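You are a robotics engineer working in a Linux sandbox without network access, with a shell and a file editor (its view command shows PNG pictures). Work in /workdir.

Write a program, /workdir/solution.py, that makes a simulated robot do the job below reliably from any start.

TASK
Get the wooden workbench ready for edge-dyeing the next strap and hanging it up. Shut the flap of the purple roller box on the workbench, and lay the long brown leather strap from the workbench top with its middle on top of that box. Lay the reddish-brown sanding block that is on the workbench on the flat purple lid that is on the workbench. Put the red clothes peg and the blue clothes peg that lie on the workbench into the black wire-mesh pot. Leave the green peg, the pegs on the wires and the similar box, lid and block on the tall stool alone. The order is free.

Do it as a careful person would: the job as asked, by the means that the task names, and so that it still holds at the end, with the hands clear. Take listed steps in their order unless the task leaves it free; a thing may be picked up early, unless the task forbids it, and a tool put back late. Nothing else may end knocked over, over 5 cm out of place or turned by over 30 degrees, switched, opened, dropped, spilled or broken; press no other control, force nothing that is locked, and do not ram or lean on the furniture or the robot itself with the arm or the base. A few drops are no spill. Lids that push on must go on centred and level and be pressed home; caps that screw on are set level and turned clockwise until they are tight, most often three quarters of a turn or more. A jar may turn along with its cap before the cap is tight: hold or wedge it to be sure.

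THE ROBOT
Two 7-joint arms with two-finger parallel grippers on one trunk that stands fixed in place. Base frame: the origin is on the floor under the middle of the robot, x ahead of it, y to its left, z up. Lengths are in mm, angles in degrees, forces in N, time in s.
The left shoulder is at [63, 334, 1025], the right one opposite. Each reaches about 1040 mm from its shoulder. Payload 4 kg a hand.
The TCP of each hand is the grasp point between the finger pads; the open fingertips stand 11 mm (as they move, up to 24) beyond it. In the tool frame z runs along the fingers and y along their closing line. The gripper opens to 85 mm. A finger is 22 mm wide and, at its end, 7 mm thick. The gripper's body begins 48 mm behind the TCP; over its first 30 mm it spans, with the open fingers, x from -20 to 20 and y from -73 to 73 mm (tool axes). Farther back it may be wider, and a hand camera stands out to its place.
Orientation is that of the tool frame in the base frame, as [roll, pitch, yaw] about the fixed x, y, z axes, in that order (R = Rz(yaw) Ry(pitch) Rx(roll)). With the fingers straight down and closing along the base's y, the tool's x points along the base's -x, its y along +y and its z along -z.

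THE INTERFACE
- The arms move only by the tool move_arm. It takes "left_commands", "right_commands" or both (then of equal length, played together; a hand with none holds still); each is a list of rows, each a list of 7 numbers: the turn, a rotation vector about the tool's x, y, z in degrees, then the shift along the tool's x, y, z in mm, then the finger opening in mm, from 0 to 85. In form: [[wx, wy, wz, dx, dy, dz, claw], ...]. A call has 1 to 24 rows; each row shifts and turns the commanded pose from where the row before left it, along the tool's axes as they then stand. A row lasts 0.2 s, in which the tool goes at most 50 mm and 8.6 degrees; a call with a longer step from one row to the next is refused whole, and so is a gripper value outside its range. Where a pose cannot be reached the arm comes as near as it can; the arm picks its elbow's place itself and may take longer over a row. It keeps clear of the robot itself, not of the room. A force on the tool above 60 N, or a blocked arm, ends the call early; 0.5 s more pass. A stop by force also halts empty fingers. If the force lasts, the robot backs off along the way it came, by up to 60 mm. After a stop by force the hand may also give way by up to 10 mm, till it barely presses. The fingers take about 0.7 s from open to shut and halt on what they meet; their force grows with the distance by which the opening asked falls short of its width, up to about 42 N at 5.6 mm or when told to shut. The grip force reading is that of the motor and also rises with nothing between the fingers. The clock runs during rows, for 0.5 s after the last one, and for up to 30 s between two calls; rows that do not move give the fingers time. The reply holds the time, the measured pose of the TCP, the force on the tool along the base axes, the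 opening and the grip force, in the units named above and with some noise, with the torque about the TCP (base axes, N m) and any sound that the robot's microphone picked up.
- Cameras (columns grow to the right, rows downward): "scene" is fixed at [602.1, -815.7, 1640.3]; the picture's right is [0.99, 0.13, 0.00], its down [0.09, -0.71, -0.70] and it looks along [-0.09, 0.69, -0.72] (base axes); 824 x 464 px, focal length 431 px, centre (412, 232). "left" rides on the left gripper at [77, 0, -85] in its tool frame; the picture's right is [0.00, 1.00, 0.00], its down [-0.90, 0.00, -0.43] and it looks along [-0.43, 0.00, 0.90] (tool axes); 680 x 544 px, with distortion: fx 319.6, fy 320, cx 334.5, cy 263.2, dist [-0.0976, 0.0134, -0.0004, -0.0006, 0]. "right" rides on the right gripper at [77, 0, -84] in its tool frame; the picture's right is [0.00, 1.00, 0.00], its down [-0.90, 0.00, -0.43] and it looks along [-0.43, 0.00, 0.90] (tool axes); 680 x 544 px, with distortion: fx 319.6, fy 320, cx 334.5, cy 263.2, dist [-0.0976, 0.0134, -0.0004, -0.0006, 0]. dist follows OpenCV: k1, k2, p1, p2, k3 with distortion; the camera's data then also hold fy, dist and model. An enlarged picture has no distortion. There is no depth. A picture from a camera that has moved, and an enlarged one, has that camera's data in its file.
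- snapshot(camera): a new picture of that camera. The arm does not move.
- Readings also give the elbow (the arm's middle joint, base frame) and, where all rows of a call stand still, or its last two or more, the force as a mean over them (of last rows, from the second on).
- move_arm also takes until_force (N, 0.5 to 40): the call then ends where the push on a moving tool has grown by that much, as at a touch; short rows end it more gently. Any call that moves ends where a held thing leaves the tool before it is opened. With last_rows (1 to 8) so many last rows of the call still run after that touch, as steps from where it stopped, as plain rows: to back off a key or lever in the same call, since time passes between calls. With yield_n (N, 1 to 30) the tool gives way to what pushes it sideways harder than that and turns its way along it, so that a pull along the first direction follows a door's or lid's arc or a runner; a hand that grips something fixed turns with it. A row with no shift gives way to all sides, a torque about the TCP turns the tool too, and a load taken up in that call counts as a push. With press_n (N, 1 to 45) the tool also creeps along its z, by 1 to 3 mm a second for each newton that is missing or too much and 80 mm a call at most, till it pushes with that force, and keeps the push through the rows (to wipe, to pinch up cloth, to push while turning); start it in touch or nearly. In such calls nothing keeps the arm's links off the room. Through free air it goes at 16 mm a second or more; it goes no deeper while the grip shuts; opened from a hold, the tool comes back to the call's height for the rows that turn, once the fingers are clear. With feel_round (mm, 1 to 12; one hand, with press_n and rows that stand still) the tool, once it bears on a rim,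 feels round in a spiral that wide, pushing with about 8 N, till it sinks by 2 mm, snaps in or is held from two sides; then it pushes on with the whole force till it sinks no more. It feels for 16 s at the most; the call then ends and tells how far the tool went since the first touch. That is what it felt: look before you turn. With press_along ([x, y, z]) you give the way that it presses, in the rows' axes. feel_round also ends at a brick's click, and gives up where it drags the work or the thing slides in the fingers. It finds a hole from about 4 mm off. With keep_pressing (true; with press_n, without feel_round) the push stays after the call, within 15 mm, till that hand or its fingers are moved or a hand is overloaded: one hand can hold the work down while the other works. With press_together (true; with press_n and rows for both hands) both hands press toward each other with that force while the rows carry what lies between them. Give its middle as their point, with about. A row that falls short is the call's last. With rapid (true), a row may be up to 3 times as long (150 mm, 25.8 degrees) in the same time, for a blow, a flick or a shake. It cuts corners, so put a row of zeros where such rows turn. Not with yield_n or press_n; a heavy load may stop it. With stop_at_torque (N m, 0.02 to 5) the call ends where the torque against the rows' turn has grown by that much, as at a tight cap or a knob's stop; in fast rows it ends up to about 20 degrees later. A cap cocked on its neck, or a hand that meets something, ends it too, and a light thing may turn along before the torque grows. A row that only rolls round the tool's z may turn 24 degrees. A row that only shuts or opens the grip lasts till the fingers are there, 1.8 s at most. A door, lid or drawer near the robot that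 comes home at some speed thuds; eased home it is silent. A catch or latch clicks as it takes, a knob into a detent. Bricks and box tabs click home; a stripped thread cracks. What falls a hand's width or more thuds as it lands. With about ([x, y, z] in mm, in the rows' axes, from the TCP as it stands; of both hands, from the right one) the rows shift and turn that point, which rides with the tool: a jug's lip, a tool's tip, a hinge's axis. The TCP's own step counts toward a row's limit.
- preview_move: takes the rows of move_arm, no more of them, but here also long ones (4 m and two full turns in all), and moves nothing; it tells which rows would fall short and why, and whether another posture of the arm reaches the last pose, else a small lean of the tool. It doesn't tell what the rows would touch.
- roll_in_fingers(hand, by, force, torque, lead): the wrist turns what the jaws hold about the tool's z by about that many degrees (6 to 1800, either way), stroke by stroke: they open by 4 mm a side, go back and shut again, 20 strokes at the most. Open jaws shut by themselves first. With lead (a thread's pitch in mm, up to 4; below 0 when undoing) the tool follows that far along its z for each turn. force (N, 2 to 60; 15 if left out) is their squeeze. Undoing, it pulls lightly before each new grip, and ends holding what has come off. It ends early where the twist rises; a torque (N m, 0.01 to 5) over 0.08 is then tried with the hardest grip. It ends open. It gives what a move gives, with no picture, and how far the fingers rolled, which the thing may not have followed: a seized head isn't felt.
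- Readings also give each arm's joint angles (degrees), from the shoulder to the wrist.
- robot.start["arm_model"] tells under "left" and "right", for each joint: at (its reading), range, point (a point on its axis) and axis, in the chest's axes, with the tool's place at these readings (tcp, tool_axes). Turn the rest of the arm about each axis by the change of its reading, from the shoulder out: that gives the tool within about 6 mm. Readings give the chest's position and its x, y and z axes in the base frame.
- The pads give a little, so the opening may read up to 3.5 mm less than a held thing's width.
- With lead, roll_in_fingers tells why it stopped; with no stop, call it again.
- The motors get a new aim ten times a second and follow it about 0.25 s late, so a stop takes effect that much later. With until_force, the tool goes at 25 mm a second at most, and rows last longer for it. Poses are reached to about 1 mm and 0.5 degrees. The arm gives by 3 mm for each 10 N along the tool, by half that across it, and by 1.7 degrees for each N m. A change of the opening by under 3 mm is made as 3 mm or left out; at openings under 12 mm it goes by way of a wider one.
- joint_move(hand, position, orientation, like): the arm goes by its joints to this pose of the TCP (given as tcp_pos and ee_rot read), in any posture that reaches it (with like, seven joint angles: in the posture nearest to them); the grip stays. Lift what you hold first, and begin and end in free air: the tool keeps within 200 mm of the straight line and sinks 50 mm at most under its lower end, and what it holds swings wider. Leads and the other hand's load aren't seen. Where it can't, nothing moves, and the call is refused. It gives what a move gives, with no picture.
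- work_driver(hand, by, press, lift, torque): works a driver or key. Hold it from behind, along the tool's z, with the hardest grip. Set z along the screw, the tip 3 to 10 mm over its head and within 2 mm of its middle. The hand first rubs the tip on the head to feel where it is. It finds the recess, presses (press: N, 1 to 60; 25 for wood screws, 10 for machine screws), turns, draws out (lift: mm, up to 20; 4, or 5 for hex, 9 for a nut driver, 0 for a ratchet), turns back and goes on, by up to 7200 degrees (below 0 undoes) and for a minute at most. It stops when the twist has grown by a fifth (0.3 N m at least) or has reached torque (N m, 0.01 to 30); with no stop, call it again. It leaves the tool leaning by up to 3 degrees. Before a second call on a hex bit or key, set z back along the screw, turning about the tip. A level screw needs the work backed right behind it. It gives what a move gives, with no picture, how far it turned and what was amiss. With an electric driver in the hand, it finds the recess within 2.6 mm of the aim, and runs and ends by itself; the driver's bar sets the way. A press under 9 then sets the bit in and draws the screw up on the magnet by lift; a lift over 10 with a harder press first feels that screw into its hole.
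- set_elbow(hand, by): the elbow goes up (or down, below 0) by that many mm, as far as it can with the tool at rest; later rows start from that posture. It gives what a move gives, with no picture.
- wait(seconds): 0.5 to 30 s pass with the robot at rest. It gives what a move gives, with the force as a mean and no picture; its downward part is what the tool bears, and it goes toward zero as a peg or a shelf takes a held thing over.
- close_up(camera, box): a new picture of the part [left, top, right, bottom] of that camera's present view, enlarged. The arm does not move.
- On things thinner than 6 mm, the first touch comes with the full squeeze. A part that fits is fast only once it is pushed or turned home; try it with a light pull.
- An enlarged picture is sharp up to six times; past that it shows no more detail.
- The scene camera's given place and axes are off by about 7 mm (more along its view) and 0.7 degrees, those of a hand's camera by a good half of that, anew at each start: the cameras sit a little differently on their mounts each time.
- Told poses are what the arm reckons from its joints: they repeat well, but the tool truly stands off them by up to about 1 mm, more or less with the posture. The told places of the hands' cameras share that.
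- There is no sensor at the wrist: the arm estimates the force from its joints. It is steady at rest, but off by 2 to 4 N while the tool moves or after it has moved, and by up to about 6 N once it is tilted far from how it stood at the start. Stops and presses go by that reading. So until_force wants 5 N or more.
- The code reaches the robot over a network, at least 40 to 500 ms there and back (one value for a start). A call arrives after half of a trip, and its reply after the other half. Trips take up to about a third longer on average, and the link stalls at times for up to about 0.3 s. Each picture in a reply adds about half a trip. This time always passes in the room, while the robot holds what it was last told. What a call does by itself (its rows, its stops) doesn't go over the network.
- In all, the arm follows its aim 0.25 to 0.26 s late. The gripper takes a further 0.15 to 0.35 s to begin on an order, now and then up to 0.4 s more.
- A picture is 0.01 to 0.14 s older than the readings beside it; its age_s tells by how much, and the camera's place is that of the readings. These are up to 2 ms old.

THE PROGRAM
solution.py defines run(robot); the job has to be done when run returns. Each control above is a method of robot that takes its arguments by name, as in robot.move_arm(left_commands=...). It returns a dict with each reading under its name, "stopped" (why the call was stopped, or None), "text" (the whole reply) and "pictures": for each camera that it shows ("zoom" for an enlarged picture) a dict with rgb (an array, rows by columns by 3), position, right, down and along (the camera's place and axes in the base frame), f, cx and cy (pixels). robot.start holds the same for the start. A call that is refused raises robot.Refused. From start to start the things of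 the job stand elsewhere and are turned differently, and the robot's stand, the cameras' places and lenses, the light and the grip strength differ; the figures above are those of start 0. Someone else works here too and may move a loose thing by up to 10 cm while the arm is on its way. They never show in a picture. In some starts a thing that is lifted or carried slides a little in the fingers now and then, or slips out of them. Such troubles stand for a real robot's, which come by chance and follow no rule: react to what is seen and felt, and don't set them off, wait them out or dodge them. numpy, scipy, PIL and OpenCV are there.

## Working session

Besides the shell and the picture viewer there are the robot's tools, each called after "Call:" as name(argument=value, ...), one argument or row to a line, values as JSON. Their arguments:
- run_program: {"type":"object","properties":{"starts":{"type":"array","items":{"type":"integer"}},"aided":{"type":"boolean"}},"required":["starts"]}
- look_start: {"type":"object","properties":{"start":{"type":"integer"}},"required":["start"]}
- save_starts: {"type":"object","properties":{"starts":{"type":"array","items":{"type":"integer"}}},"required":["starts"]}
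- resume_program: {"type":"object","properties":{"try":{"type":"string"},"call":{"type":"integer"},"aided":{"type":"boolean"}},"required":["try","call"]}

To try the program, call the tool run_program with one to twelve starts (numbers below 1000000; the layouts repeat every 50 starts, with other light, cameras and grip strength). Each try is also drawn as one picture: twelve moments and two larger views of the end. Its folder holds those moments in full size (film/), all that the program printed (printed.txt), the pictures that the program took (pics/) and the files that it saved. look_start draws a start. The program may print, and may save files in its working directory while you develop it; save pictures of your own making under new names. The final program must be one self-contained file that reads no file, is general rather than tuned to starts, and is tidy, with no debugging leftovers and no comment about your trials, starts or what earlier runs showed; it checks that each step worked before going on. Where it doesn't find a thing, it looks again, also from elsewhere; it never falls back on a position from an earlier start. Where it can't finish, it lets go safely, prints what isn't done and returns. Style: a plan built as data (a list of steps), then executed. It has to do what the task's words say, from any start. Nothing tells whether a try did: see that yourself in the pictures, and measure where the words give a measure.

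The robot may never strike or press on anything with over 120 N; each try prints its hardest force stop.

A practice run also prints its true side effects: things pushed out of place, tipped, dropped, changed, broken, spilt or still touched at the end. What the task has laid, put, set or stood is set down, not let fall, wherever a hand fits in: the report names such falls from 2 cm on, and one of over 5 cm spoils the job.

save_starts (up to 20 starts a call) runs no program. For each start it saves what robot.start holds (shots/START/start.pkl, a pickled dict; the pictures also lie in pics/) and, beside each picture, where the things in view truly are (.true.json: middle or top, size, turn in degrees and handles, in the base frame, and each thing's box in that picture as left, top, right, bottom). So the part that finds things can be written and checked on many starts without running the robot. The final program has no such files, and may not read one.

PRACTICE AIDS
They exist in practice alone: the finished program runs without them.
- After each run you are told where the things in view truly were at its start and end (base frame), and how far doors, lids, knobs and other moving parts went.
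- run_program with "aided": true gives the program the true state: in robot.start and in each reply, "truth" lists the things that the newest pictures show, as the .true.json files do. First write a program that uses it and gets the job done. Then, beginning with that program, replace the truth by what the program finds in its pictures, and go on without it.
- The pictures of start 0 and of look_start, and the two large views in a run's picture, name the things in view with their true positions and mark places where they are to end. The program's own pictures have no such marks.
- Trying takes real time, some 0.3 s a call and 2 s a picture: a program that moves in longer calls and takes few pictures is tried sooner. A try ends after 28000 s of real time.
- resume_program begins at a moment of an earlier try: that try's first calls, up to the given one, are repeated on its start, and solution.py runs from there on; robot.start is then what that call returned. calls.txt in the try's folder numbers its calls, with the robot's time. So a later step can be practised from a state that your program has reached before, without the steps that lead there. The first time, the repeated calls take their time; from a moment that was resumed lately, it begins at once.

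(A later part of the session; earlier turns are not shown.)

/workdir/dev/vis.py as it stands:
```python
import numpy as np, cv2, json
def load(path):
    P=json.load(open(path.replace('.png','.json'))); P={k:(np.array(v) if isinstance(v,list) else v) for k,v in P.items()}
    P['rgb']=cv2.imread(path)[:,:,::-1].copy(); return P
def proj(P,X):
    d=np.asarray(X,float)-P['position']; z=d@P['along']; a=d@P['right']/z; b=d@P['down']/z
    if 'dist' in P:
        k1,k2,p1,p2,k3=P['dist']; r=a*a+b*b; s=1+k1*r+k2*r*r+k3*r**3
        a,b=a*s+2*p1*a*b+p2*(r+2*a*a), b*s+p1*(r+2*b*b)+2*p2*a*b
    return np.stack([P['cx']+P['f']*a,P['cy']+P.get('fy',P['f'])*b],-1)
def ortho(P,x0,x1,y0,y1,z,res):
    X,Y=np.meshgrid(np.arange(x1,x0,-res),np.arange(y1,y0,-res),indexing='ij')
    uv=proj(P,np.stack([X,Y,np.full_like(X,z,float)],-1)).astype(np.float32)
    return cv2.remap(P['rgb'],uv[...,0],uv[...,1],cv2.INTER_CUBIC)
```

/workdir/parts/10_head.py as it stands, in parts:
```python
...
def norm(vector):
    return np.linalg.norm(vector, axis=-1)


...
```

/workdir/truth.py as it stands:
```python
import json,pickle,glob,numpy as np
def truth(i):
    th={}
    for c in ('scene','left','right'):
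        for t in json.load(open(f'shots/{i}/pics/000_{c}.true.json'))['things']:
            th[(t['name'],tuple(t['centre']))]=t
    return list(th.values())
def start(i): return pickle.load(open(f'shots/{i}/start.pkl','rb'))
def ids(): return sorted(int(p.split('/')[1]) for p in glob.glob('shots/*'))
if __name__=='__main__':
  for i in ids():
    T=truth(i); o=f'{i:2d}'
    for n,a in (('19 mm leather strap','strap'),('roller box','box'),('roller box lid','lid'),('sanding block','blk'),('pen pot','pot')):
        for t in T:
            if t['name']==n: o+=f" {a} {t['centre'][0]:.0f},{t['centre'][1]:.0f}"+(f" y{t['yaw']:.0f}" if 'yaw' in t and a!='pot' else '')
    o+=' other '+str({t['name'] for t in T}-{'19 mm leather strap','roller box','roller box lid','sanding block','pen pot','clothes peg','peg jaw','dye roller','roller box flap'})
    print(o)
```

Call:
run_program(
  starts=[0,52,3,55,8,9,61,15,19],
  aided=true,
)

```text
start 0: the program ran to its end; ended at 64 s after 32 calls; force stops 0; side effects: none; picture: runs/009_start0/film.png
truly, at the start (base frame, mm): sanding block middle [716.0, 500.0, 808.0], turned 73.0 degrees; roller box lid middle [682.0, 200.0, 810.0], turned -177.0 degrees; clothes peg middle [690.0, -179.0, 806.0], turned -44.0 degrees; pen pot middle [643.0, -476.0, 849.0], turned 48.0 degrees; clothes peg middle [690.0, -299.0, 806.0], turned -45.0 degrees; roller box flap middle [604.0, -126.0, 858.0], turned to 115.0 degrees (shut 0.0, open 115.0); 19 mm leather strap middle [786.0, 85.0, 801.0], its own corners [[770.0, -71.0, 801.0], [804.0, -355.0, 801.0], [804.0, 525.0, 801.0], [785.0, 525.0, 801.0]], 100% lying open; roller box middle [589.0, -63.0, 816.0], turned 110.0 degrees; dye roller middle [580.0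, -42.0, 821.0], turned to -0.0 degrees (shut 0.0, open 360.0)
truly, at the end (base frame, mm): sanding block middle [716.0, 500.0, 808.0], turned 73.0 degrees; roller box lid middle [682.0, 200.0, 810.0], turned -177.0 degrees; clothes peg middle [690.0, -179.0, 806.0], turned -44.0 degrees; pen pot middle [643.0, -476.0, 849.0], turned 48.0 degrees; clothes peg middle [690.0, -299.0, 806.0], turned -45.0 degrees; roller box flap middle [604.0, -126.0, 858.0], turned to 115.0 degrees (shut 0.0, open 115.0); 19 mm leather strap middle [786.0, 85.0, 801.0], its own corners [[770.0, -71.0, 801.0], [804.0, -355.0, 801.0], [804.0, 525.0, 801.0], [785.0, 525.0, 801.0]], 100% lying open; roller box middle [589.0, -63.0, 816.0], turned 110.0 degrees; peg jaw middle [695.0, -300.0, 806.0], turned to -0.0 degrees (shut 0.0, open 27.0)
truly, parts that move: roller box flap turns from 0 (shut) to 115 (open) degrees: 115 at the start, 115 to 115 on the way, 115 at the end; dye roller turns from 0 (shut) to 360 (open) degrees: -0 at the start, -0 to -0 on the way, -0 at the end; peg jaw turns from 0 (shut) to 27 (open) degrees: -0 at the start, -0 to -0 on the way, -0 at the end; peg jaw turns from 0 (shut) to 27 (open) degrees: -0 at the start, -0 to -0 on the way, -0 at the end; peg jaw turns from 0 (shut) to 27 (open) degrees: -0 at the start, -0 to -0 on the way, -0 at the end; desk fan vanes turns from 0 (shut) to 180 (open) degrees: 0 at the start, 0 to 0 on the way, 0 at the end; buckle prong turns from 0 (shut) to 170 (open) degrees: -0 at the start, -0 to -0 on the way, -0 at the end; buckle prong turns from 0 (shut) to 170 (open) degrees: -0 at the start, -0 to -0 on the way, -0 at the end

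start 52: the program ran to its end; ended at 60 s after 34 calls; force stops 0; side effects: none; picture: runs/009_start52/film.png
truly, at the start (base frame, mm): sanding block middle [609.0, 268.0, 808.0], turned 44.0 degrees; roller box lid middle [664.0, 99.0, 810.0], turned -40.0 degrees; clothes peg middle [740.0, -179.0, 806.0], turned -43.0 degrees; pen pot middle [698.0, -431.0, 849.0], turned 53.0 degrees; clothes peg middle [740.0, -299.0, 806.0], turned -44.0 degrees; roller box flap middle [684.0, -194.0, 858.0], turned to 115.0 degrees (shut 0.0, open 115.0); 19 mm leather strap middle [836.0, 85.0, 801.0], its own corners [[820.0, -71.0, 801.0], [854.0, -355.0, 801.0], [854.0, 525.0, 801.0], [835.0, 525.0, 801.0]], 100% lying open; roller box middle [619.0, -189.0, 816.0], turned -178.0 degrees; dye roller middle [596.0, -191.0, 821.0], turned to -0.0 degrees (shut 0.0, open 360.0)
truly, at the end (base frame, mm): sanding block middle [609.0, 268.0, 808.0], turned 44.0 degrees; roller box lid middle [664.0, 99.0, 810.0], turned -40.0 degrees; clothes peg middle [740.0, -179.0, 806.0], turned -43.0 degrees; pen pot middle [698.0, -431.0, 849.0], turned 53.0 degrees; clothes peg middle [740.0, -299.0, 806.0], turned -44.0 degrees; roller box flap middle [684.0, -194.0, 858.0], turned to 115.0 degrees (shut 0.0, open 115.0); 19 mm leather strap middle [836.0, 85.0, 801.0], its own corners [[820.0, -71.0, 801.0], [854.0, -355.0, 801.0], [854.0, 525.0, 801.0], [835.0, 525.0, 801.0]], 100% lying open; roller box middle [619.0, -189.0, 816.0], turned -178.0 degrees; dye roller middle [596.0, -191.0, 821.0], turned to -0.0 degrees (shut 0.0, open 360.0)
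truly, parts that move: roller box flap turns from 0 (shut) to 115 (open) degrees: 115 at the start, 115 to 115 on the way, 115 at the end; dye roller turns from 0 (shut) to 360 (open) degrees: -0 at the start, -0 to -0 on the way, -0 at the end; peg jaw turns from 0 (shut) to 27 (open) degrees: -0 at the start, -0 to -0 on the way, -0 at the end; peg jaw turns from 0 (shut) to 27 (open) degrees: -0 at the start, -0 to -0 on the way, -0 at the end; peg jaw turns from 0 (shut) to 27 (open) degrees: -0 at the start, -0 to -0 on the way, -0 at the end; desk fan vanes turns from 0 (shut) to 180 (open) degrees: 0 at the start, 0 to 0 on the way, 0 at the end

start 3: the program ran to its end; ended at 51 s after 32 calls; force stops 0; side effects: none; picture: runs/009_start3/film.png
truly, at the start (base frame, mm): sanding block middle [525.0, 492.0, 808.0], turned -54.0 degrees; roller box lid middle [543.0, 324.0, 810.0], turned -11.0 degrees; clothes peg middle [690.0, -129.0, 806.0], turned -44.0 degrees; pen pot middle [513.0, -308.0, 849.0], turned 51.0 degrees; clothes peg middle [690.0, -249.0, 806.0], turned -44.0 degrees; roller box flap middle [551.0, 82.0, 858.0], turned to 115.0 degrees (shut 0.0, open 115.0); 19 mm leather strap middle [786.0, 135.0, 801.0], its own corners [[770.0, -21.0, 801.0], [804.0, -305.0, 801.0], [804.0, 575.0, 801.0], [785.0, 575.0, 801.0]], 100% lying open; roller box middle [555.0, 17.0, 816.0], turned -79.0 degrees; dye roller middle [560.0, -5.0, 821.0], turned to -0.0 degrees (shut 0.0, open 360.0)
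truly, at the end (base frame, mm): sanding block middle [525.0, 492.0, 808.0], turned -54.0 degrees; roller box lid middle [543.0, 324.0, 810.0], turned -11.0 degrees; clothes peg middle [690.0, -129.0, 806.0], turned -44.0 degrees; pen pot middle [513.0, -308.0, 849.0], turned 51.0 degrees; clothes peg middle [690.0, -249.0, 806.0], turned -44.0 degrees; roller box flap middle [551.0, 82.0, 858.0], turned to 115.0 degrees (shut 0.0, open 115.0); 19 mm leather strap middle [786.0, 135.0, 801.0], its own corners [[770.0, -21.0, 801.0], [804.0, -305.0, 801.0], [804.0, 575.0, 801.0], [785.0, 575.0, 801.0]], 100% lying open; roller box middle [555.0, 17.0, 816.0], turned -79.0 degrees
truly, parts that move: roller box flap turns from 0 (shut) to 115 (open) degrees: 115 at the start, 115 to 115 on the way, 115 at the end; dye roller turns from 0 (shut) to 360 (open) degrees: -0 at the start, -0 to -0 on the way, -0 at the end; peg jaw turns from 0 (shut) to 27 (open) degrees: -0 at the start, -0 to -0 on the way, -0 at the end; peg jaw turns from 0 (shut) to 27 (open) degrees: -0 at the start, -0 to -0 on the way, -0 at the end; peg jaw turns from 0 (shut) to 27 (open) degrees: -0 at the start, -0 to -0 on the way, -0 at the end

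start 55: the program ran to its end; ended at 69 s after 32 calls; force stops 0; side effects: none; picture: runs/009_start55/film.png
truly, at the start (base frame, mm): sanding block middle [521.0, 353.0, 808.0], turned -96.0 degrees; roller box lid middle [595.0, 154.0, 810.0], turned 164.0 degrees; clothes peg middle [690.0, -179.0, 806.0], turned -43.0 degrees; pen pot middle [532.0, -224.0, 849.0], turned -82.0 degrees; clothes peg middle [690.0, -299.0, 806.0], turned -45.0 degrees; roller box flap middle [587.0, -130.0, 858.0], turned to 115.0 degrees (shut 0.0, open 115.0); 19 mm leather strap middle [786.0, 85.0, 801.0], its own corners [[770.0, -71.0, 801.0], [804.0, -355.0, 801.0], [804.0, 525.0, 801.0], [785.0, 525.0, 801.0]], 100% lying open; roller box middle [542.0, -83.0, 816.0], turned 141.0 degrees; dye roller middle [524.0, -69.0, 821.0], turned to -0.0 degrees (shut 0.0, open 360.0); peg jaw middle [695.0, -180.0, 806.0], turned to -0.0 degrees (shut 0.0, open 27.0); peg jaw middle [695.0, -300.0, 806.0], turned to -0.0 degrees (shut 0.0, open 27.0)
truly, at the end (base frame, mm): sanding block middle [521.0, 353.0, 808.0], turned -96.0 degrees; roller box lid middle [595.0, 154.0, 810.0], turned 164.0 degrees; clothes peg middle [690.0, -179.0, 806.0], turned -43.0 degrees; pen pot middle [532.0, -224.0, 849.0], turned -82.0 degrees; clothes peg middle [690.0, -299.0, 806.0], turned -45.0 degrees; roller box flap middle [587.0, -130.0, 858.0], turned to 115.0 degrees (shut 0.0, open 115.0); 19 mm leather strap middle [786.0, 85.0, 801.0], its own corners [[770.0, -71.0, 801.0], [804.0, -355.0, 801.0], [804.0, 525.0, 801.0], [785.0, 525.0, 801.0]], 100% lying open; roller box middle [542.0, -83.0, 816.0], turned 141.0 degrees; peg jaw middle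 [695.0, -300.0, 806.0], turned to -0.0 degrees (shut 0.0, open 27.0)
truly, parts that move: roller box flap turns from 0 (shut) to 115 (open) degrees: 115 at the start, 115 to 115 on the way, 115 at the end; dye roller turns from 0 (shut) to 360 (open) degrees: -0 at the start, -0 to -0 on the way, -0 at the end; peg jaw turns from 0 (shut) to 27 (open) degrees: -0 at the start, -0 to -0 on the way, -0 at the end; peg jaw turns from 0 (shut) to 27 (open) degrees: -0 at the start, -0 to -0 on the way, -0 at the end; peg jaw turns from 0 (shut) to 27 (open) degrees: -0 at the start, -0 to -0 on the way, -0 at the end; desk fan vanes turns from 0 (shut) to 180 (open) degrees: 0 at the start, 0 to 0 on the way, 0 at the end

start 8: the program ran to its end; ended at 62 s after 32 calls; force stops 0; side effects: none; picture: runs/009_start8/film.png
truly, at the start (base frame, mm): sanding block middle [755.0, 532.0, 808.0], turned -176.0 degrees; roller box lid middle [618.0, 294.0, 810.0], turned -79.0 degrees; clothes peg middle [790.0, -179.0, 806.0], turned -44.0 degrees; pen pot middle [714.0, -34.0, 849.0], turned -98.0 degrees; clothes peg middle [790.0, -299.0, 806.0], turned -44.0 degrees; roller box flap middle [824.0, 204.0, 858.0], turned to 115.0 degrees (shut 0.0, open 115.0); 19 mm leather strap middle [886.0, 85.0, 801.0], its own corners [[870.0, -71.0, 801.0], [904.0, -355.0, 801.0], [904.0, 525.0, 801.0], [885.0, 525.0, 801.0]], 100% lying open; roller box middle [807.0, 141.0, 816.0], turned -99.0 degrees
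truly, at the end (base frame, mm): sanding block middle [755.0, 532.0, 808.0], turned -176.0 degrees; roller box lid middle [618.0, 294.0, 810.0], turned -79.0 degrees; clothes peg middle [790.0, -179.0, 806.0], turned -44.0 degrees; pen pot middle [714.0, -34.0, 849.0], turned -98.0 degrees; clothes peg middle [790.0, -299.0, 806.0], turned -44.0 degrees; roller box flap middle [824.0, 204.0, 858.0], turned to 115.0 degrees (shut 0.0, open 115.0); 19 mm leather strap middle [886.0, 85.0, 801.0], its own corners [[870.0, -71.0, 801.0], [904.0, -355.0, 801.0], [904.0, 525.0, 801.0], [885.0, 525.0, 801.0]], 100% lying open; roller box middle [807.0, 141.0, 816.0], turned -99.0 degrees
truly, parts that move: roller box flap turns from 0 (shut) to 115 (open) degrees: 115 at the start, 115 to 115 on the way, 115 at the end; dye roller turns from 0 (shut) to 360 (open) degrees: -0 at the start, -0 to -0 on the way, -0 at the end; peg jaw turns from 0 (shut) to 27 (open) degrees: -0 at the start, -0 to -0 on the way, -0 at the end; peg jaw turns from 0 (shut) to 27 (open) degrees: -0 at the start, -0 to -0 on the way, -0 at the end; peg jaw turns from 0 (shut) to 27 (open) degrees: -0 at the start, -0 to -0 on the way, -0 at the end; desk fan vanes turns from 0 (shut) to 180 (open) degrees: 0 at the start, 0 to 0 on the way, 0 at the end

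start 9: the program ran to its end; ended at 70 s after 32 calls; force stops 0; side effects: none; picture: runs/009_start9/film.png
truly, at the start (base frame, mm): sanding block middle [821.0, 167.0, 808.0], turned 69.0 degrees; roller box lid middle [640.0, 248.0, 810.0], turned 94.0 degrees; clothes peg middle [790.0, -179.0, 806.0], turned -43.0 degrees; pen pot middle [699.0, -178.0, 849.0], turned -90.0 degrees; clothes peg middle [790.0, -299.0, 806.0], turned -45.0 degrees; roller box flap middle [642.0, -122.0, 858.0], turned to 115.0 degrees (shut 0.0, open 115.0); 19 mm leather strap middle [886.0, 85.0, 801.0], its own corners [[870.0, -71.0, 801.0], [904.0, -355.0, 801.0], [904.0, 525.0, 801.0], [885.0, 525.0, 801.0]], 100% lying open; roller box middle [640.0, -57.0, 816.0], turned 98.0 degrees; dye roller middle [636.0, -34.0, 821.0], turned to -0.0 degrees (shut 0.0, open 360.0)
truly, at the end (base frame, mm): sanding block middle [821.0, 167.0, 808.0], turned 69.0 degrees; roller box lid middle [640.0, 248.0, 810.0], turned 94.0 degrees; clothes peg middle [790.0, -179.0, 806.0], turned -43.0 degrees; pen pot middle [699.0, -178.0, 849.0], turned -90.0 degrees; clothes peg middle [790.0, -299.0, 806.0], turned -45.0 degrees; roller box flap middle [642.0, -122.0, 858.0], turned to 115.0 degrees (shut 0.0, open 115.0); 19 mm leather strap middle [886.0, 85.0, 801.0], its own corners [[870.0, -71.0, 801.0], [904.0, -355.0, 801.0], [904.0, 525.0, 801.0], [885.0, 525.0, 801.0]], 100% lying open; roller box middle [640.0, -57.0, 816.0], turned 98.0 degrees
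truly, parts that move: roller box flap turns from 0 (shut) to 115 (open) degrees: 115 at the start, 115 to 115 on the way, 115 at the end; dye roller turns from 0 (shut) to 360 (open) degrees: -0 at the start, -0 to -0 on the way, -0 at the end; peg jaw turns from 0 (shut) to 27 (open) degrees: -0 at the start, -0 to -0 on the way, -0 at the end; peg jaw turns from 0 (shut) to 27 (open) degrees: -0 at the start, -0 to -0 on the way, -0 at the end; peg jaw turns from 0 (shut) to 27 (open) degrees: -0 at the start, -0 to -0 on the way, -0 at the end

start 61: the program ran to its end; ended at 74 s after 32 calls; force stops 0; side effects: none; picture: runs/009_start61/film.png
truly, at the start (base frame, mm): sanding block middle [712.0, 177.0, 808.0], turned 172.0 degrees; roller box lid middle [797.0, 66.0, 810.0], turned -4.0 degrees; clothes peg middle [790.0, -229.0, 806.0], turned -44.0 degrees; pen pot middle [703.0, -458.0, 849.0], turned 108.0 degrees; clothes peg middle [790.0, -349.0, 806.0], turned -45.0 degrees; roller box flap middle [643.0, -60.0, 858.0], turned to 115.0 degrees (shut 0.0, open 115.0); 19 mm leather strap middle [886.0, 35.0, 801.0], its own corners [[870.0, -121.0, 801.0], [904.0, -405.0, 801.0], [904.0, 475.0, 801.0], [885.0, 475.0, 801.0]], 100% lying open; roller box middle [702.0, -87.0, 816.0], turned -18.0 degrees; 19 mm dyed strap middle [467.0, 970.0, 933.0], its own corners [[460.0, 964.0, 541.0], [475.0, 976.0, 541.0], [476.0, 969.0, 1326.0], [457.0, 969.0, 1326.0]], 2% lying open; 21 mm dyed strap middle [577.0, 970.0, 882.0], its own corners [[566.0, 972.0, 438.0], [587.0, 972.0, 438.0], [587.0, 969.0, 1326.0], [566.0, 969.0, 1326.0]], 4% lying open
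truly, at the end (base frame, mm): sanding block middle [712.0, 177.0, 808.0], turned 172.0 degrees; roller box lid middle [797.0, 66.0, 810.0], turned -4.0 degrees; clothes peg middle [790.0, -229.0, 806.0], turned -44.0 degrees; pen pot middle [703.0, -458.0, 849.0], turned 108.0 degrees; clothes peg middle [790.0, -349.0, 806.0], turned -45.0 degrees; roller box flap middle [643.0, -60.0, 858.0], turned to 115.0 degrees (shut 0.0, open 115.0); 19 mm leather strap middle [886.0, 35.0, 801.0], its own corners [[870.0, -121.0, 801.0], [904.0, -405.0, 801.0], [904.0, 475.0, 801.0], [885.0, 475.0, 801.0]], 100% lying open; roller box middle [702.0, -87.0, 816.0], turned -18.0 degrees
truly, parts that move: roller box flap turns from 0 (shut) to 115 (open) degrees: 115 at the start, 115 to 115 on the way, 115 at the end; dye roller turns from 0 (shut) to 360 (open) degrees: -0 at the start, -0 to -0 on the way, -0 at the end; peg jaw turns from 0 (shut) to 27 (open) degrees: -0 at the start, -0 to -0 on the way, -0 at the end; peg jaw turns from 0 (shut) to 27 (open) degrees: -0 at the start, -0 to -0 on the way, -0 at the end; peg jaw turns from 0 (shut) to 27 (open) degrees: -0 at the start, -0 to -0 on the way, -0 at the end; desk fan vanes turns from 0 (shut) to 180 (open) degrees: 0 at the start, 0 to 0 on the way, 0 at the end

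start 15: the program ran to its end; ended at 75 s after 32 calls; force stops 0; side effects: none; picture: runs/009_start15/film.png
truly, at the start (base frame, mm): sanding block middle [647.0, 497.0, 808.0], turned -96.0 degrees; roller box lid middle [786.0, 332.0, 810.0], turned -70.0 degrees; clothes peg middle [790.0, -179.0, 806.0], turned -44.0 degrees; pen pot middle [809.0, -57.0, 849.0], turned -107.0 degrees; clothes peg middle [790.0, -299.0, 806.0], turned -45.0 degrees; roller box flap middle [663.0, 94.0, 858.0], turned to 115.0 degrees (shut 0.0, open 115.0); 19 mm leather strap middle [886.0, 85.0, 801.0], its own corners [[870.0, -71.0, 801.0], [904.0, -355.0, 801.0], [904.0, 525.0, 801.0], [885.0, 525.0, 801.0]], 100% lying open; roller box middle [642.0, 33.0, 816.0], turned -102.0 degrees; dye roller middle [638.0, 10.0, 821.0], turned to -0.0 degrees (shut 0.0, open 360.0)
truly, at the end (base frame, mm): sanding block middle [647.0, 497.0, 808.0], turned -96.0 degrees; roller box lid middle [786.0, 332.0, 810.0], turned -70.0 degrees; clothes peg middle [790.0, -179.0, 806.0], turned -44.0 degrees; pen pot middle [809.0, -57.0, 849.0], turned -107.0 degrees; clothes peg middle [790.0, -299.0, 806.0], turned -45.0 degrees; roller box flap middle [663.0, 94.0, 858.0], turned to 115.0 degrees (shut 0.0, open 115.0); 19 mm leather strap middle [886.0, 85.0, 801.0], its own corners [[870.0, -71.0, 801.0], [904.0, -355.0, 801.0], [904.0, 525.0, 801.0], [885.0, 525.0, 801.0]], 100% lying open; roller box middle [642.0, 33.0, 816.0], turned -102.0 degrees
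truly, parts that move: roller box flap turns from 0 (shut) to 115 (open) degrees: 115 at the start, 115 to 115 on the way, 115 at the end; dye roller turns from 0 (shut) to 360 (open) degrees: -0 at the start, -0 to -0 on the way, -0 at the end; peg jaw turns from 0 (shut) to 27 (open) degrees: -0 at the start, -0 to -0 on the way, -0 at the end; peg jaw turns from 0 (shut) to 27 (open) degrees: -0 at the start, -0 to -0 on the way, -0 at the end; peg jaw turns from 0 (shut) to 27 (open) degrees: -0 at the start, -0 to -0 on the way, -0 at the end; buckle prong turns from 0 (shut) to 170 (open) degrees: -0 at the start, -0 to -0 on the way, -0 at the end

start 19: the program ran to its end; ended at 59 s after 32 calls; force stops 0; side effects: none; picture: runs/009_start19/film.png
truly, at the start (base frame, mm): sanding block middle [663.0, 534.0, 808.0], turned 139.0 degrees; roller box lid middle [623.0, 351.0, 810.0], turned 21.0 degrees; clothes peg middle [740.0, -129.0, 806.0], turned -43.0 degrees; pen pot middle [559.0, -324.0, 849.0], turned 79.0 degrees; clothes peg middle [740.0, -249.0, 806.0], turned -44.0 degrees; roller box flap middle [748.0, 37.0, 858.0], turned to 115.0 degrees (shut 0.0, open 115.0); 19 mm leather strap middle [836.0, 135.0, 801.0], its own corners [[820.0, -21.0, 801.0], [854.0, -305.0, 801.0], [854.0, 575.0, 801.0], [835.0, 575.0, 801.0]], 100% lying open; roller box middle [747.0, 102.0, 816.0], turned 98.0 degrees; dye roller middle [743.0, 125.0, 821.0], turned to -0.0 degrees (shut 0.0, open 360.0); peg jaw middle [745.0, -130.0, 806.0], turned to -0.0 degrees (shut 0.0, open 27.0); peg jaw middle [745.0, -250.0, 806.0], turned to -0.0 degrees (shut 0.0, open 27.0)
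truly, at the end (base frame, mm): sanding block middle [663.0, 534.0, 808.0], turned 139.0 degrees; roller box lid middle [623.0, 351.0, 810.0], turned 21.0 degrees; clothes peg middle [740.0, -129.0, 806.0], turned -43.0 degrees; pen pot middle [559.0, -324.0, 849.0], turned 79.0 degrees; clothes peg middle [740.0, -249.0, 806.0], turned -44.0 degrees; roller box flap middle [748.0, 37.0, 858.0], turned to 115.0 degrees (shut 0.0, open 115.0); 19 mm leather strap middle [836.0, 135.0, 801.0], its own corners [[820.0, -21.0, 801.0], [854.0, -305.0, 801.0], [854.0, 575.0, 801.0], [835.0, 575.0, 801.0]], 100% lying open; roller box middle [747.0, 102.0, 816.0], turned 98.0 degrees
truly, parts that move: roller box flap turns from 0 (shut) to 115 (open) degrees: 115 at the start, 115 to 115 on the way, 115 at the end; dye roller turns from 0 (shut) to 360 (open) degrees: -0 at the start, -0 to -0 on the way, -0 at the end; peg jaw turns from 0 (shut) to 27 (open) degrees: -0 at the start, -0 to -0 on the way, -0 at the end; peg jaw turns from 0 (shut) to 27 (open) degrees: -0 at the start, -0 to -0 on the way, -0 at the end; peg jaw turns from 0 (shut) to 27 (open) degrees: -0 at the start, -0 to -0 on the way, -0 at the end; buckle prong turns from 0 (shut) to 170 (open) degrees: -0 at the start, -0 to -0 on the way, -0 at the end
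```

```bash
cd /workdir; cat > dev/D.py <<'E'
import pickle,glob,numpy as np,cv2,sys
sys.path.insert(0,'/workdir')
def sets():
    return {int(p.split('start')[1].split('/')[0]):pickle.load(open(p,'rb')) for p in sorted(glob.glob('/workdir/runs/00[89]_start*/data.pkl'))}
def tile(ims,cols,W,name='/workdir/pics/a.png'):
    ims=[cv2.resize(i,(W,int(i.shape[0]*W/i.shape[1])),interpolation=cv2.INTER_AREA) for i in ims]
    ims=[np.dstack([i]*3) if i.ndim==2 else i for i in ims]
    rows=[]
    for k in range(0,len(ims),cols):
        r=ims[k:k+cols]; H=max(i.shape[0] for i in r)
        rows.append(np.hstack([cv2.copyMakeBorder(i,0,H-i.shape[0],0,0,0) for i in r]+[np.zeros((H,W,3),np.uint8)]*(cols-len(r))))
    cv2.imwrite(name,np.vstack(rows)[:,:,::-1])
E
python3 - <<'E'
import sys; sys.path.insert(0,'dev')
from D import *
S=sets(); print(list(S), S[9]['data'][0]['keys'])
tile([d['pic']['rgb'] for d in S[9]['data']],4,460)
E
```

```text
[1, 0, 15, 19, 3, 52, 55, 61, 8, 9] ['stopped', 'text', 'taken', 'truth', 'pictures']
```

View /workdir/pics/a.png

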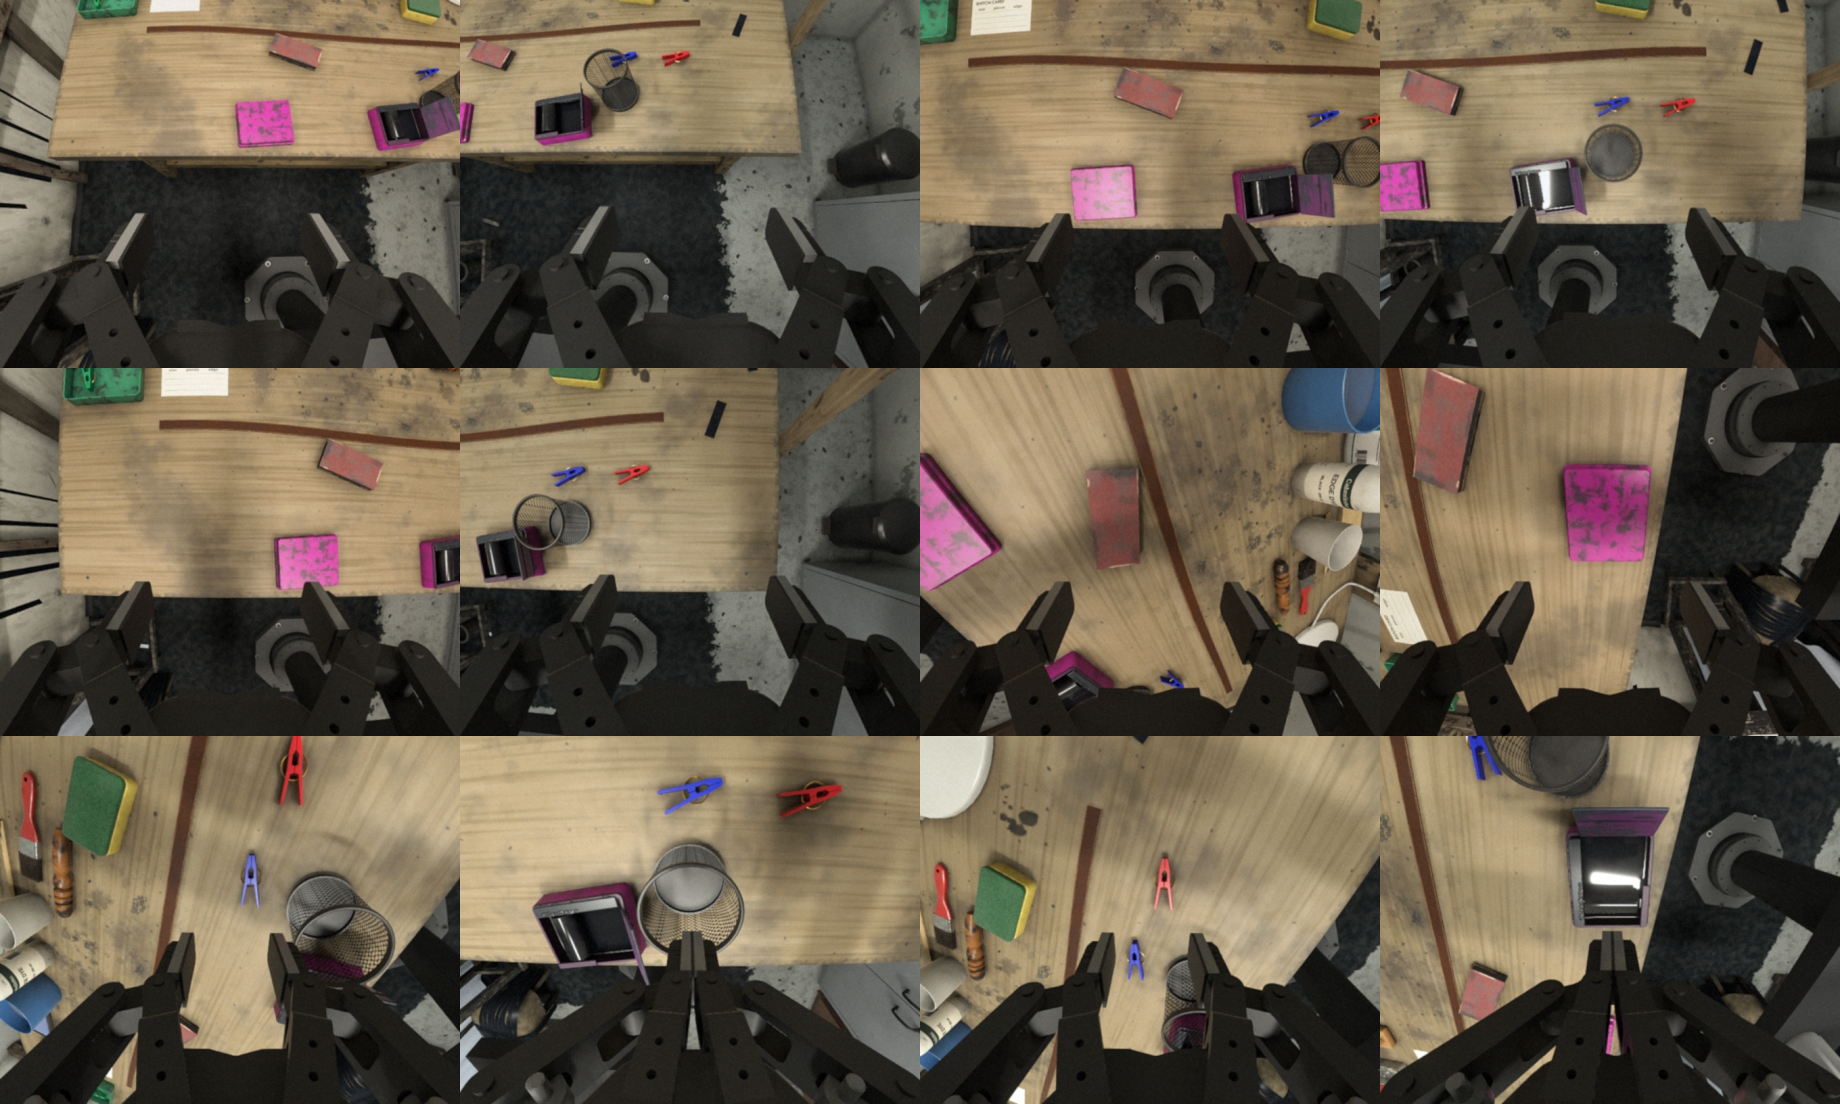

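```bash
cd /workdir; python3 - <<'E'
import sys; sys.path.insert(0,'dev')
from D import *
from vis import proj
from scipy.spatial.transform import Rotation as Ro
S=sets(); ims=[]
for k in (9,1,0,15):
    d=[d for d in S[k]['data'] if d['tag']=='sanding block'][0]; P=d['pic']
    R=Ro.from_euler('xyz',d['rot'],degrees=True).as_matrix(); t=np.array(d['tcp'])
    print(k,d['width'],np.round((P['position']-t)@R,1),np.round(P['along']@R,3),P['f'],P['cx'],P['cy'],P['dist'],P['age_s'])
    s=5; x0,y0=130,295
    im=cv2.resize(P['rgb'][y0:y0+110],None,fx=s,fy=s,interpolation=cv2.INTER_CUBIC)
    im=(255*(im/255.)**0.7).astype(np.uint8)
    for sg in(-1,1):
        for e in ([[11,42.5,11],[11,49.5,11]],[[11,42.5,11],[-11,42.5,11]],[[-11,42.5,11],[-11,42.5,-20]],[[11,42.5,11],[11,42.5,-26]],[[11,49.5,11],[11,49.5,-26]]):
            uv=(proj(P,t+(np.array(e)*[1,sg,1])@R.T)-[0,y0]+.5)*s
            cv2.line(im,tuple(uv[0].astype(int)),tuple(uv[1].astype(int)),(0,255,0),1)
    ims.append(np.hstack([im[:,160*s:250*s],im[:,425*s:515*s]]))
tile(ims,2,900)
E
```

```text
9 85.2 [ 77.6   0.2 -83.3] [-0.432  0.001  0.902] 319.6 334.5 263.2 [-0.0976  0.0134 -0.0004 -0.0006  0.    ] 0.091
1 85.1 [ 77.    0.5 -84.2] [-0.43  -0.001  0.903] 319.6 334.5 263.2 [-0.0976  0.0134 -0.0004 -0.0006  0.    ] 0.126
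0 85.1 [ 76.9   0.5 -84.7] [-0.431 -0.002  0.902] 319.6 334.5 263.2 [-0.0976  0.0134 -0.0004 -0.0006  0.    ] 0.024
15 85.1 [ 75.7   0.7 -83.2] [-0.433  0.002  0.901] 319.6 334.5 263.2 [-0.0976  0.0134 -0.0004 -0.0006  0.    ] 0.101
```

View /workdir/pics/a.png

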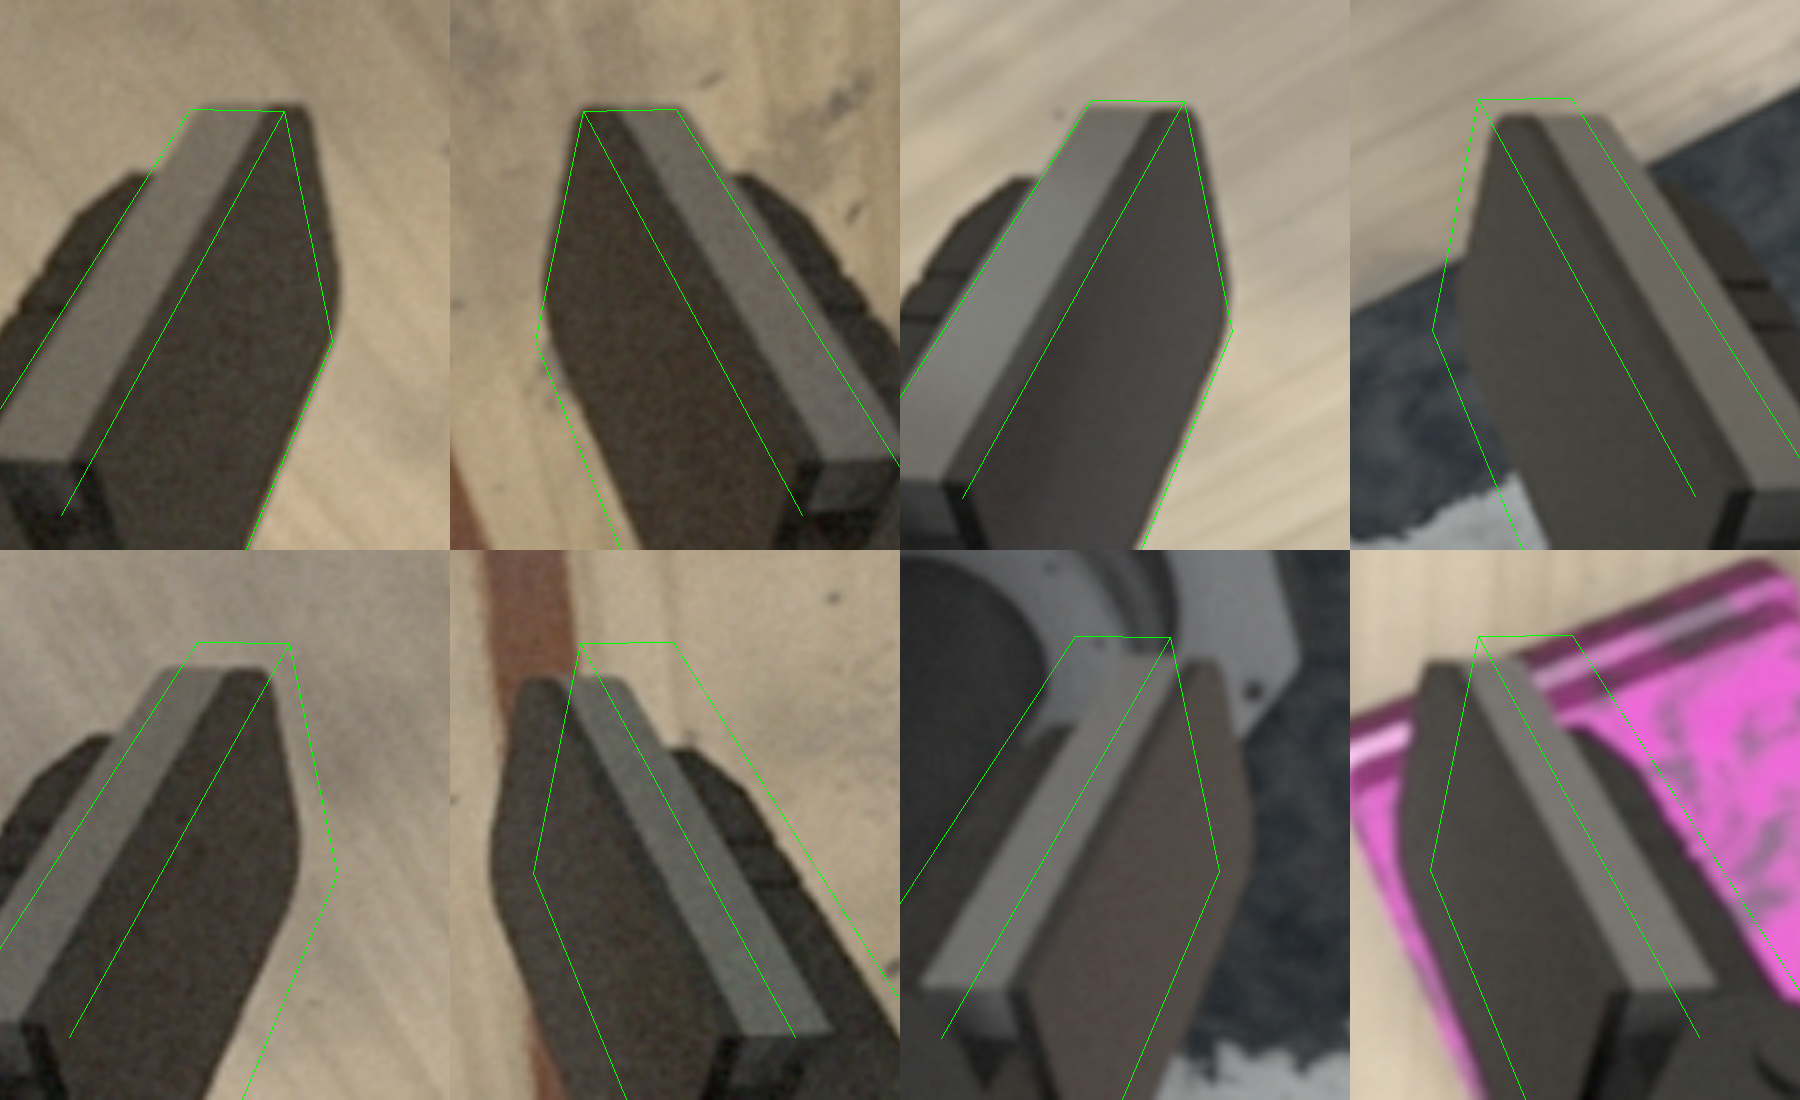

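```bash
cd /workdir; python3 - <<'E'
import sys; sys.path.insert(0,'dev')
from D import *
from vis import proj
import truth as TR
import matplotlib
E
python3 - <<'E'
import sys; sys.path.insert(0,'/workdir/dev')
from D import *
from vis import proj
import truth as TR
S=sets()
def hd(a): return np.array([np.cos(np.radians(a)),np.sin(np.radians(a)),0])
C={}
rng=np.random.default_rng(0)
woods=[]
for k,s in S.items():
    T=TR.truth(k%50); g=lambda n:[t for t in T if t['name']==n]
    sc=np.array(g('19 mm leather strap')[0]['centre'])
    for d in s['data']:
        P=d['pic']; rgb=cv2.GaussianBlur(P['rgb'].astype(np.float32),(0,0),0.8)
        L=np.log(rgb+10); a=L[...,0]-L[...,1]; b=L[...,2]-L[...,1]
        m=(a>0.03)&(a<0.3)&(b<-0.08)&(b>-0.5)&(rgb[...,1]>80)
        w=np.median(L[m],0); woods.append([w[0]-w[1],w[2]-w[1],np.exp(w[1])-10,m.mean()]); L=L-w
        F=np.dstack([L[...,0]-L[...,1],L[...,2]-L[...,1],L[...,1]])
        def add(n,X):
            uv=np.round(proj(P,X)).astype(int); ok=(uv[:,0]>=0)&(uv[:,0]<680)&(uv[:,1]>=0)&(uv[:,1]<290)&((X-P['position'])@P['along']>0.6*np.linalg.norm(X-P['position'],axis=1))
            C.setdefault(n,[]).append(F[uv[ok,1],uv[ok,0]])
        def rect(t,a0,a1,b0,b1,z,n=60):
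            c=np.array(t['centre'])*[1,1,0]+[0,0,800+z]
            return c+rng.uniform(a0,a1,(n,1))*hd(t['yaw'])+rng.uniform(b0,b1,(n,1))*hd(t['yaw']+90)
        add('lid',rect(g('roller box lid')[0],-48,48,-38,38,20)); add('block',rect(g('sanding block')[0],-50,50,-20,20,17))
        add('cavity',rect(g('roller box')[0],-30,40,-20,25,30))
        b=g('roller box')[0]; X=rect(b,0,0,-22,36,31); r=rng.uniform(10,50,(60,1)); add('flap',X+hd(b['yaw'])*(-53-r*.42)+r*[0,0,.906])
        y=rng.uniform(-400,400,60); add('strap',np.c_[np.interp(y,[-440,-156,50,300,440],[8,-6.5,-3,7,8])+sc[0],y+sc[1],np.full(60,802)])
        add('wood',np.c_[rng.uniform(-290,50,200)+sc[0],rng.uniform(-630,620,200)+sc[1],np.full(200,800)])
        for n,t in zip(('red','blue'),sorted(g('clothes peg'),key=lambda t:t['centre'][1])):
            add(n,rect(dict(t,yaw=-72),18,24,-1,1,12,20))
        add('pot',rect(g('pen pot')[0],-22,22,-22,22,3))
print(np.percentile(woods,[0,50,100],axis=0).round(2))
col=dict(wood=(200,160,80),lid=(255,0,255),block=(255,140,140),cavity=(60,60,60),flap=(120,0,160),strap=(120,60,0),red=(255,0,0),blue=(0,0,255),pot=(0,160,0))
im=np.full((700,1500,3),255,np.uint8)
for v in np.arange(-1,2.01,.25):
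    c=(0,0,0) if abs(v)<.01 else (225,225,225)
    for off in(0,750): cv2.line(im,(int(off+200+v*300),0),(int(off+200+v*300),700),c)
    cv2.line(im,(0,int(600-v*300)),(750,int(600-v*300)),c); cv2.line(im,(750,int(150+v*250)),(1500,int(150+v*250)),c)
for n in col:
    F=np.concatenate(C[n]); print(n,len(F),np.percentile(F,[5,25,50,75,95],axis=0).T.round(2).tolist())
    for f in F[rng.permutation(len(F))[:1500]]:
        cv2.circle(im,(int(200+f[0]*300),int(600-f[1]*300)),1,col[n],-1); cv2.circle(im,(int(950+(f[0])*300),int(150-f[2]*250)),1,col[n],-1)
cv2.imwrite('/workdir/pics/a.png',im[:,:,::-1])
E
```

```text
[[ 8.0000e-02 -2.7000e-01  1.2148e+02  2.7000e-01]
 [ 1.1000e-01 -2.2000e-01  1.4832e+02  4.8000e-01]
 [ 1.6000e-01 -1.6000e-01  1.7880e+02  6.7000e-01]]
wood 9071 [[-0.04, -0.01, 0.0, 0.01, 0.29], [-0.04, -0.01, 0.0, 0.03, 0.37], [-0.9, -0.19, -0.02, 0.08, 0.19]]
lid 2554 [[0.17, 0.41, 0.61, 0.78, 0.95], [0.41, 0.6, 0.79, 0.93, 1.09], [-0.85, -0.64, -0.51, -0.34, 0.05]]
block 2480 [[0.15, 0.22, 0.28, 0.32, 0.35], [0.16, 0.17, 0.18, 0.19, 0.2], [-0.67, -0.42, -0.3, -0.24, -0.17]]
cavity 3130 [[-0.17, -0.13, -0.11, -0.1, -0.01], [0.19, 0.21, 0.24, 0.31, 0.38], [-2.22, -1.54, -1.3, -1.05, -0.3]]
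flap 2935 [[-0.1, 0.08, 0.18, 0.29, 0.37], [0.22, 0.36, 0.52, 0.6, 0.67], [-1.42, -1.0, -0.81, -0.66, -0.49]]
strap 3372 [[0.02, 0.19, 0.24, 0.27, 0.31], [-0.12, -0.07, -0.04, -0.01, 0.04], [-0.97, -0.83, -0.74, -0.6, -0.17]]
red 1140 [[0.34, 0.63, 0.94, 1.19, 1.28], [0.07, 0.21, 0.24, 0.29, 0.32], [-1.18, -0.99, -0.74, -0.37, -0.11]]
blue 1340 [[-0.34, -0.25, -0.19, -0.12, 0.0], [0.03, 0.69, 1.01, 1.18, 1.32], [-0.98, -0.66, -0.49, -0.21, -0.01]]
pot 3180 [[-0.1, -0.09, -0.08, -0.07, -0.05], [0.14, 0.17, 0.18, 0.19, 0.2], [-1.15, -0.96, -0.72, -0.41, -0.04]]Traceback (most recent call last):
  File "<stdin>", line 5, in <module>
ModuleNotFoundError: No module named 'matplotlib'
```

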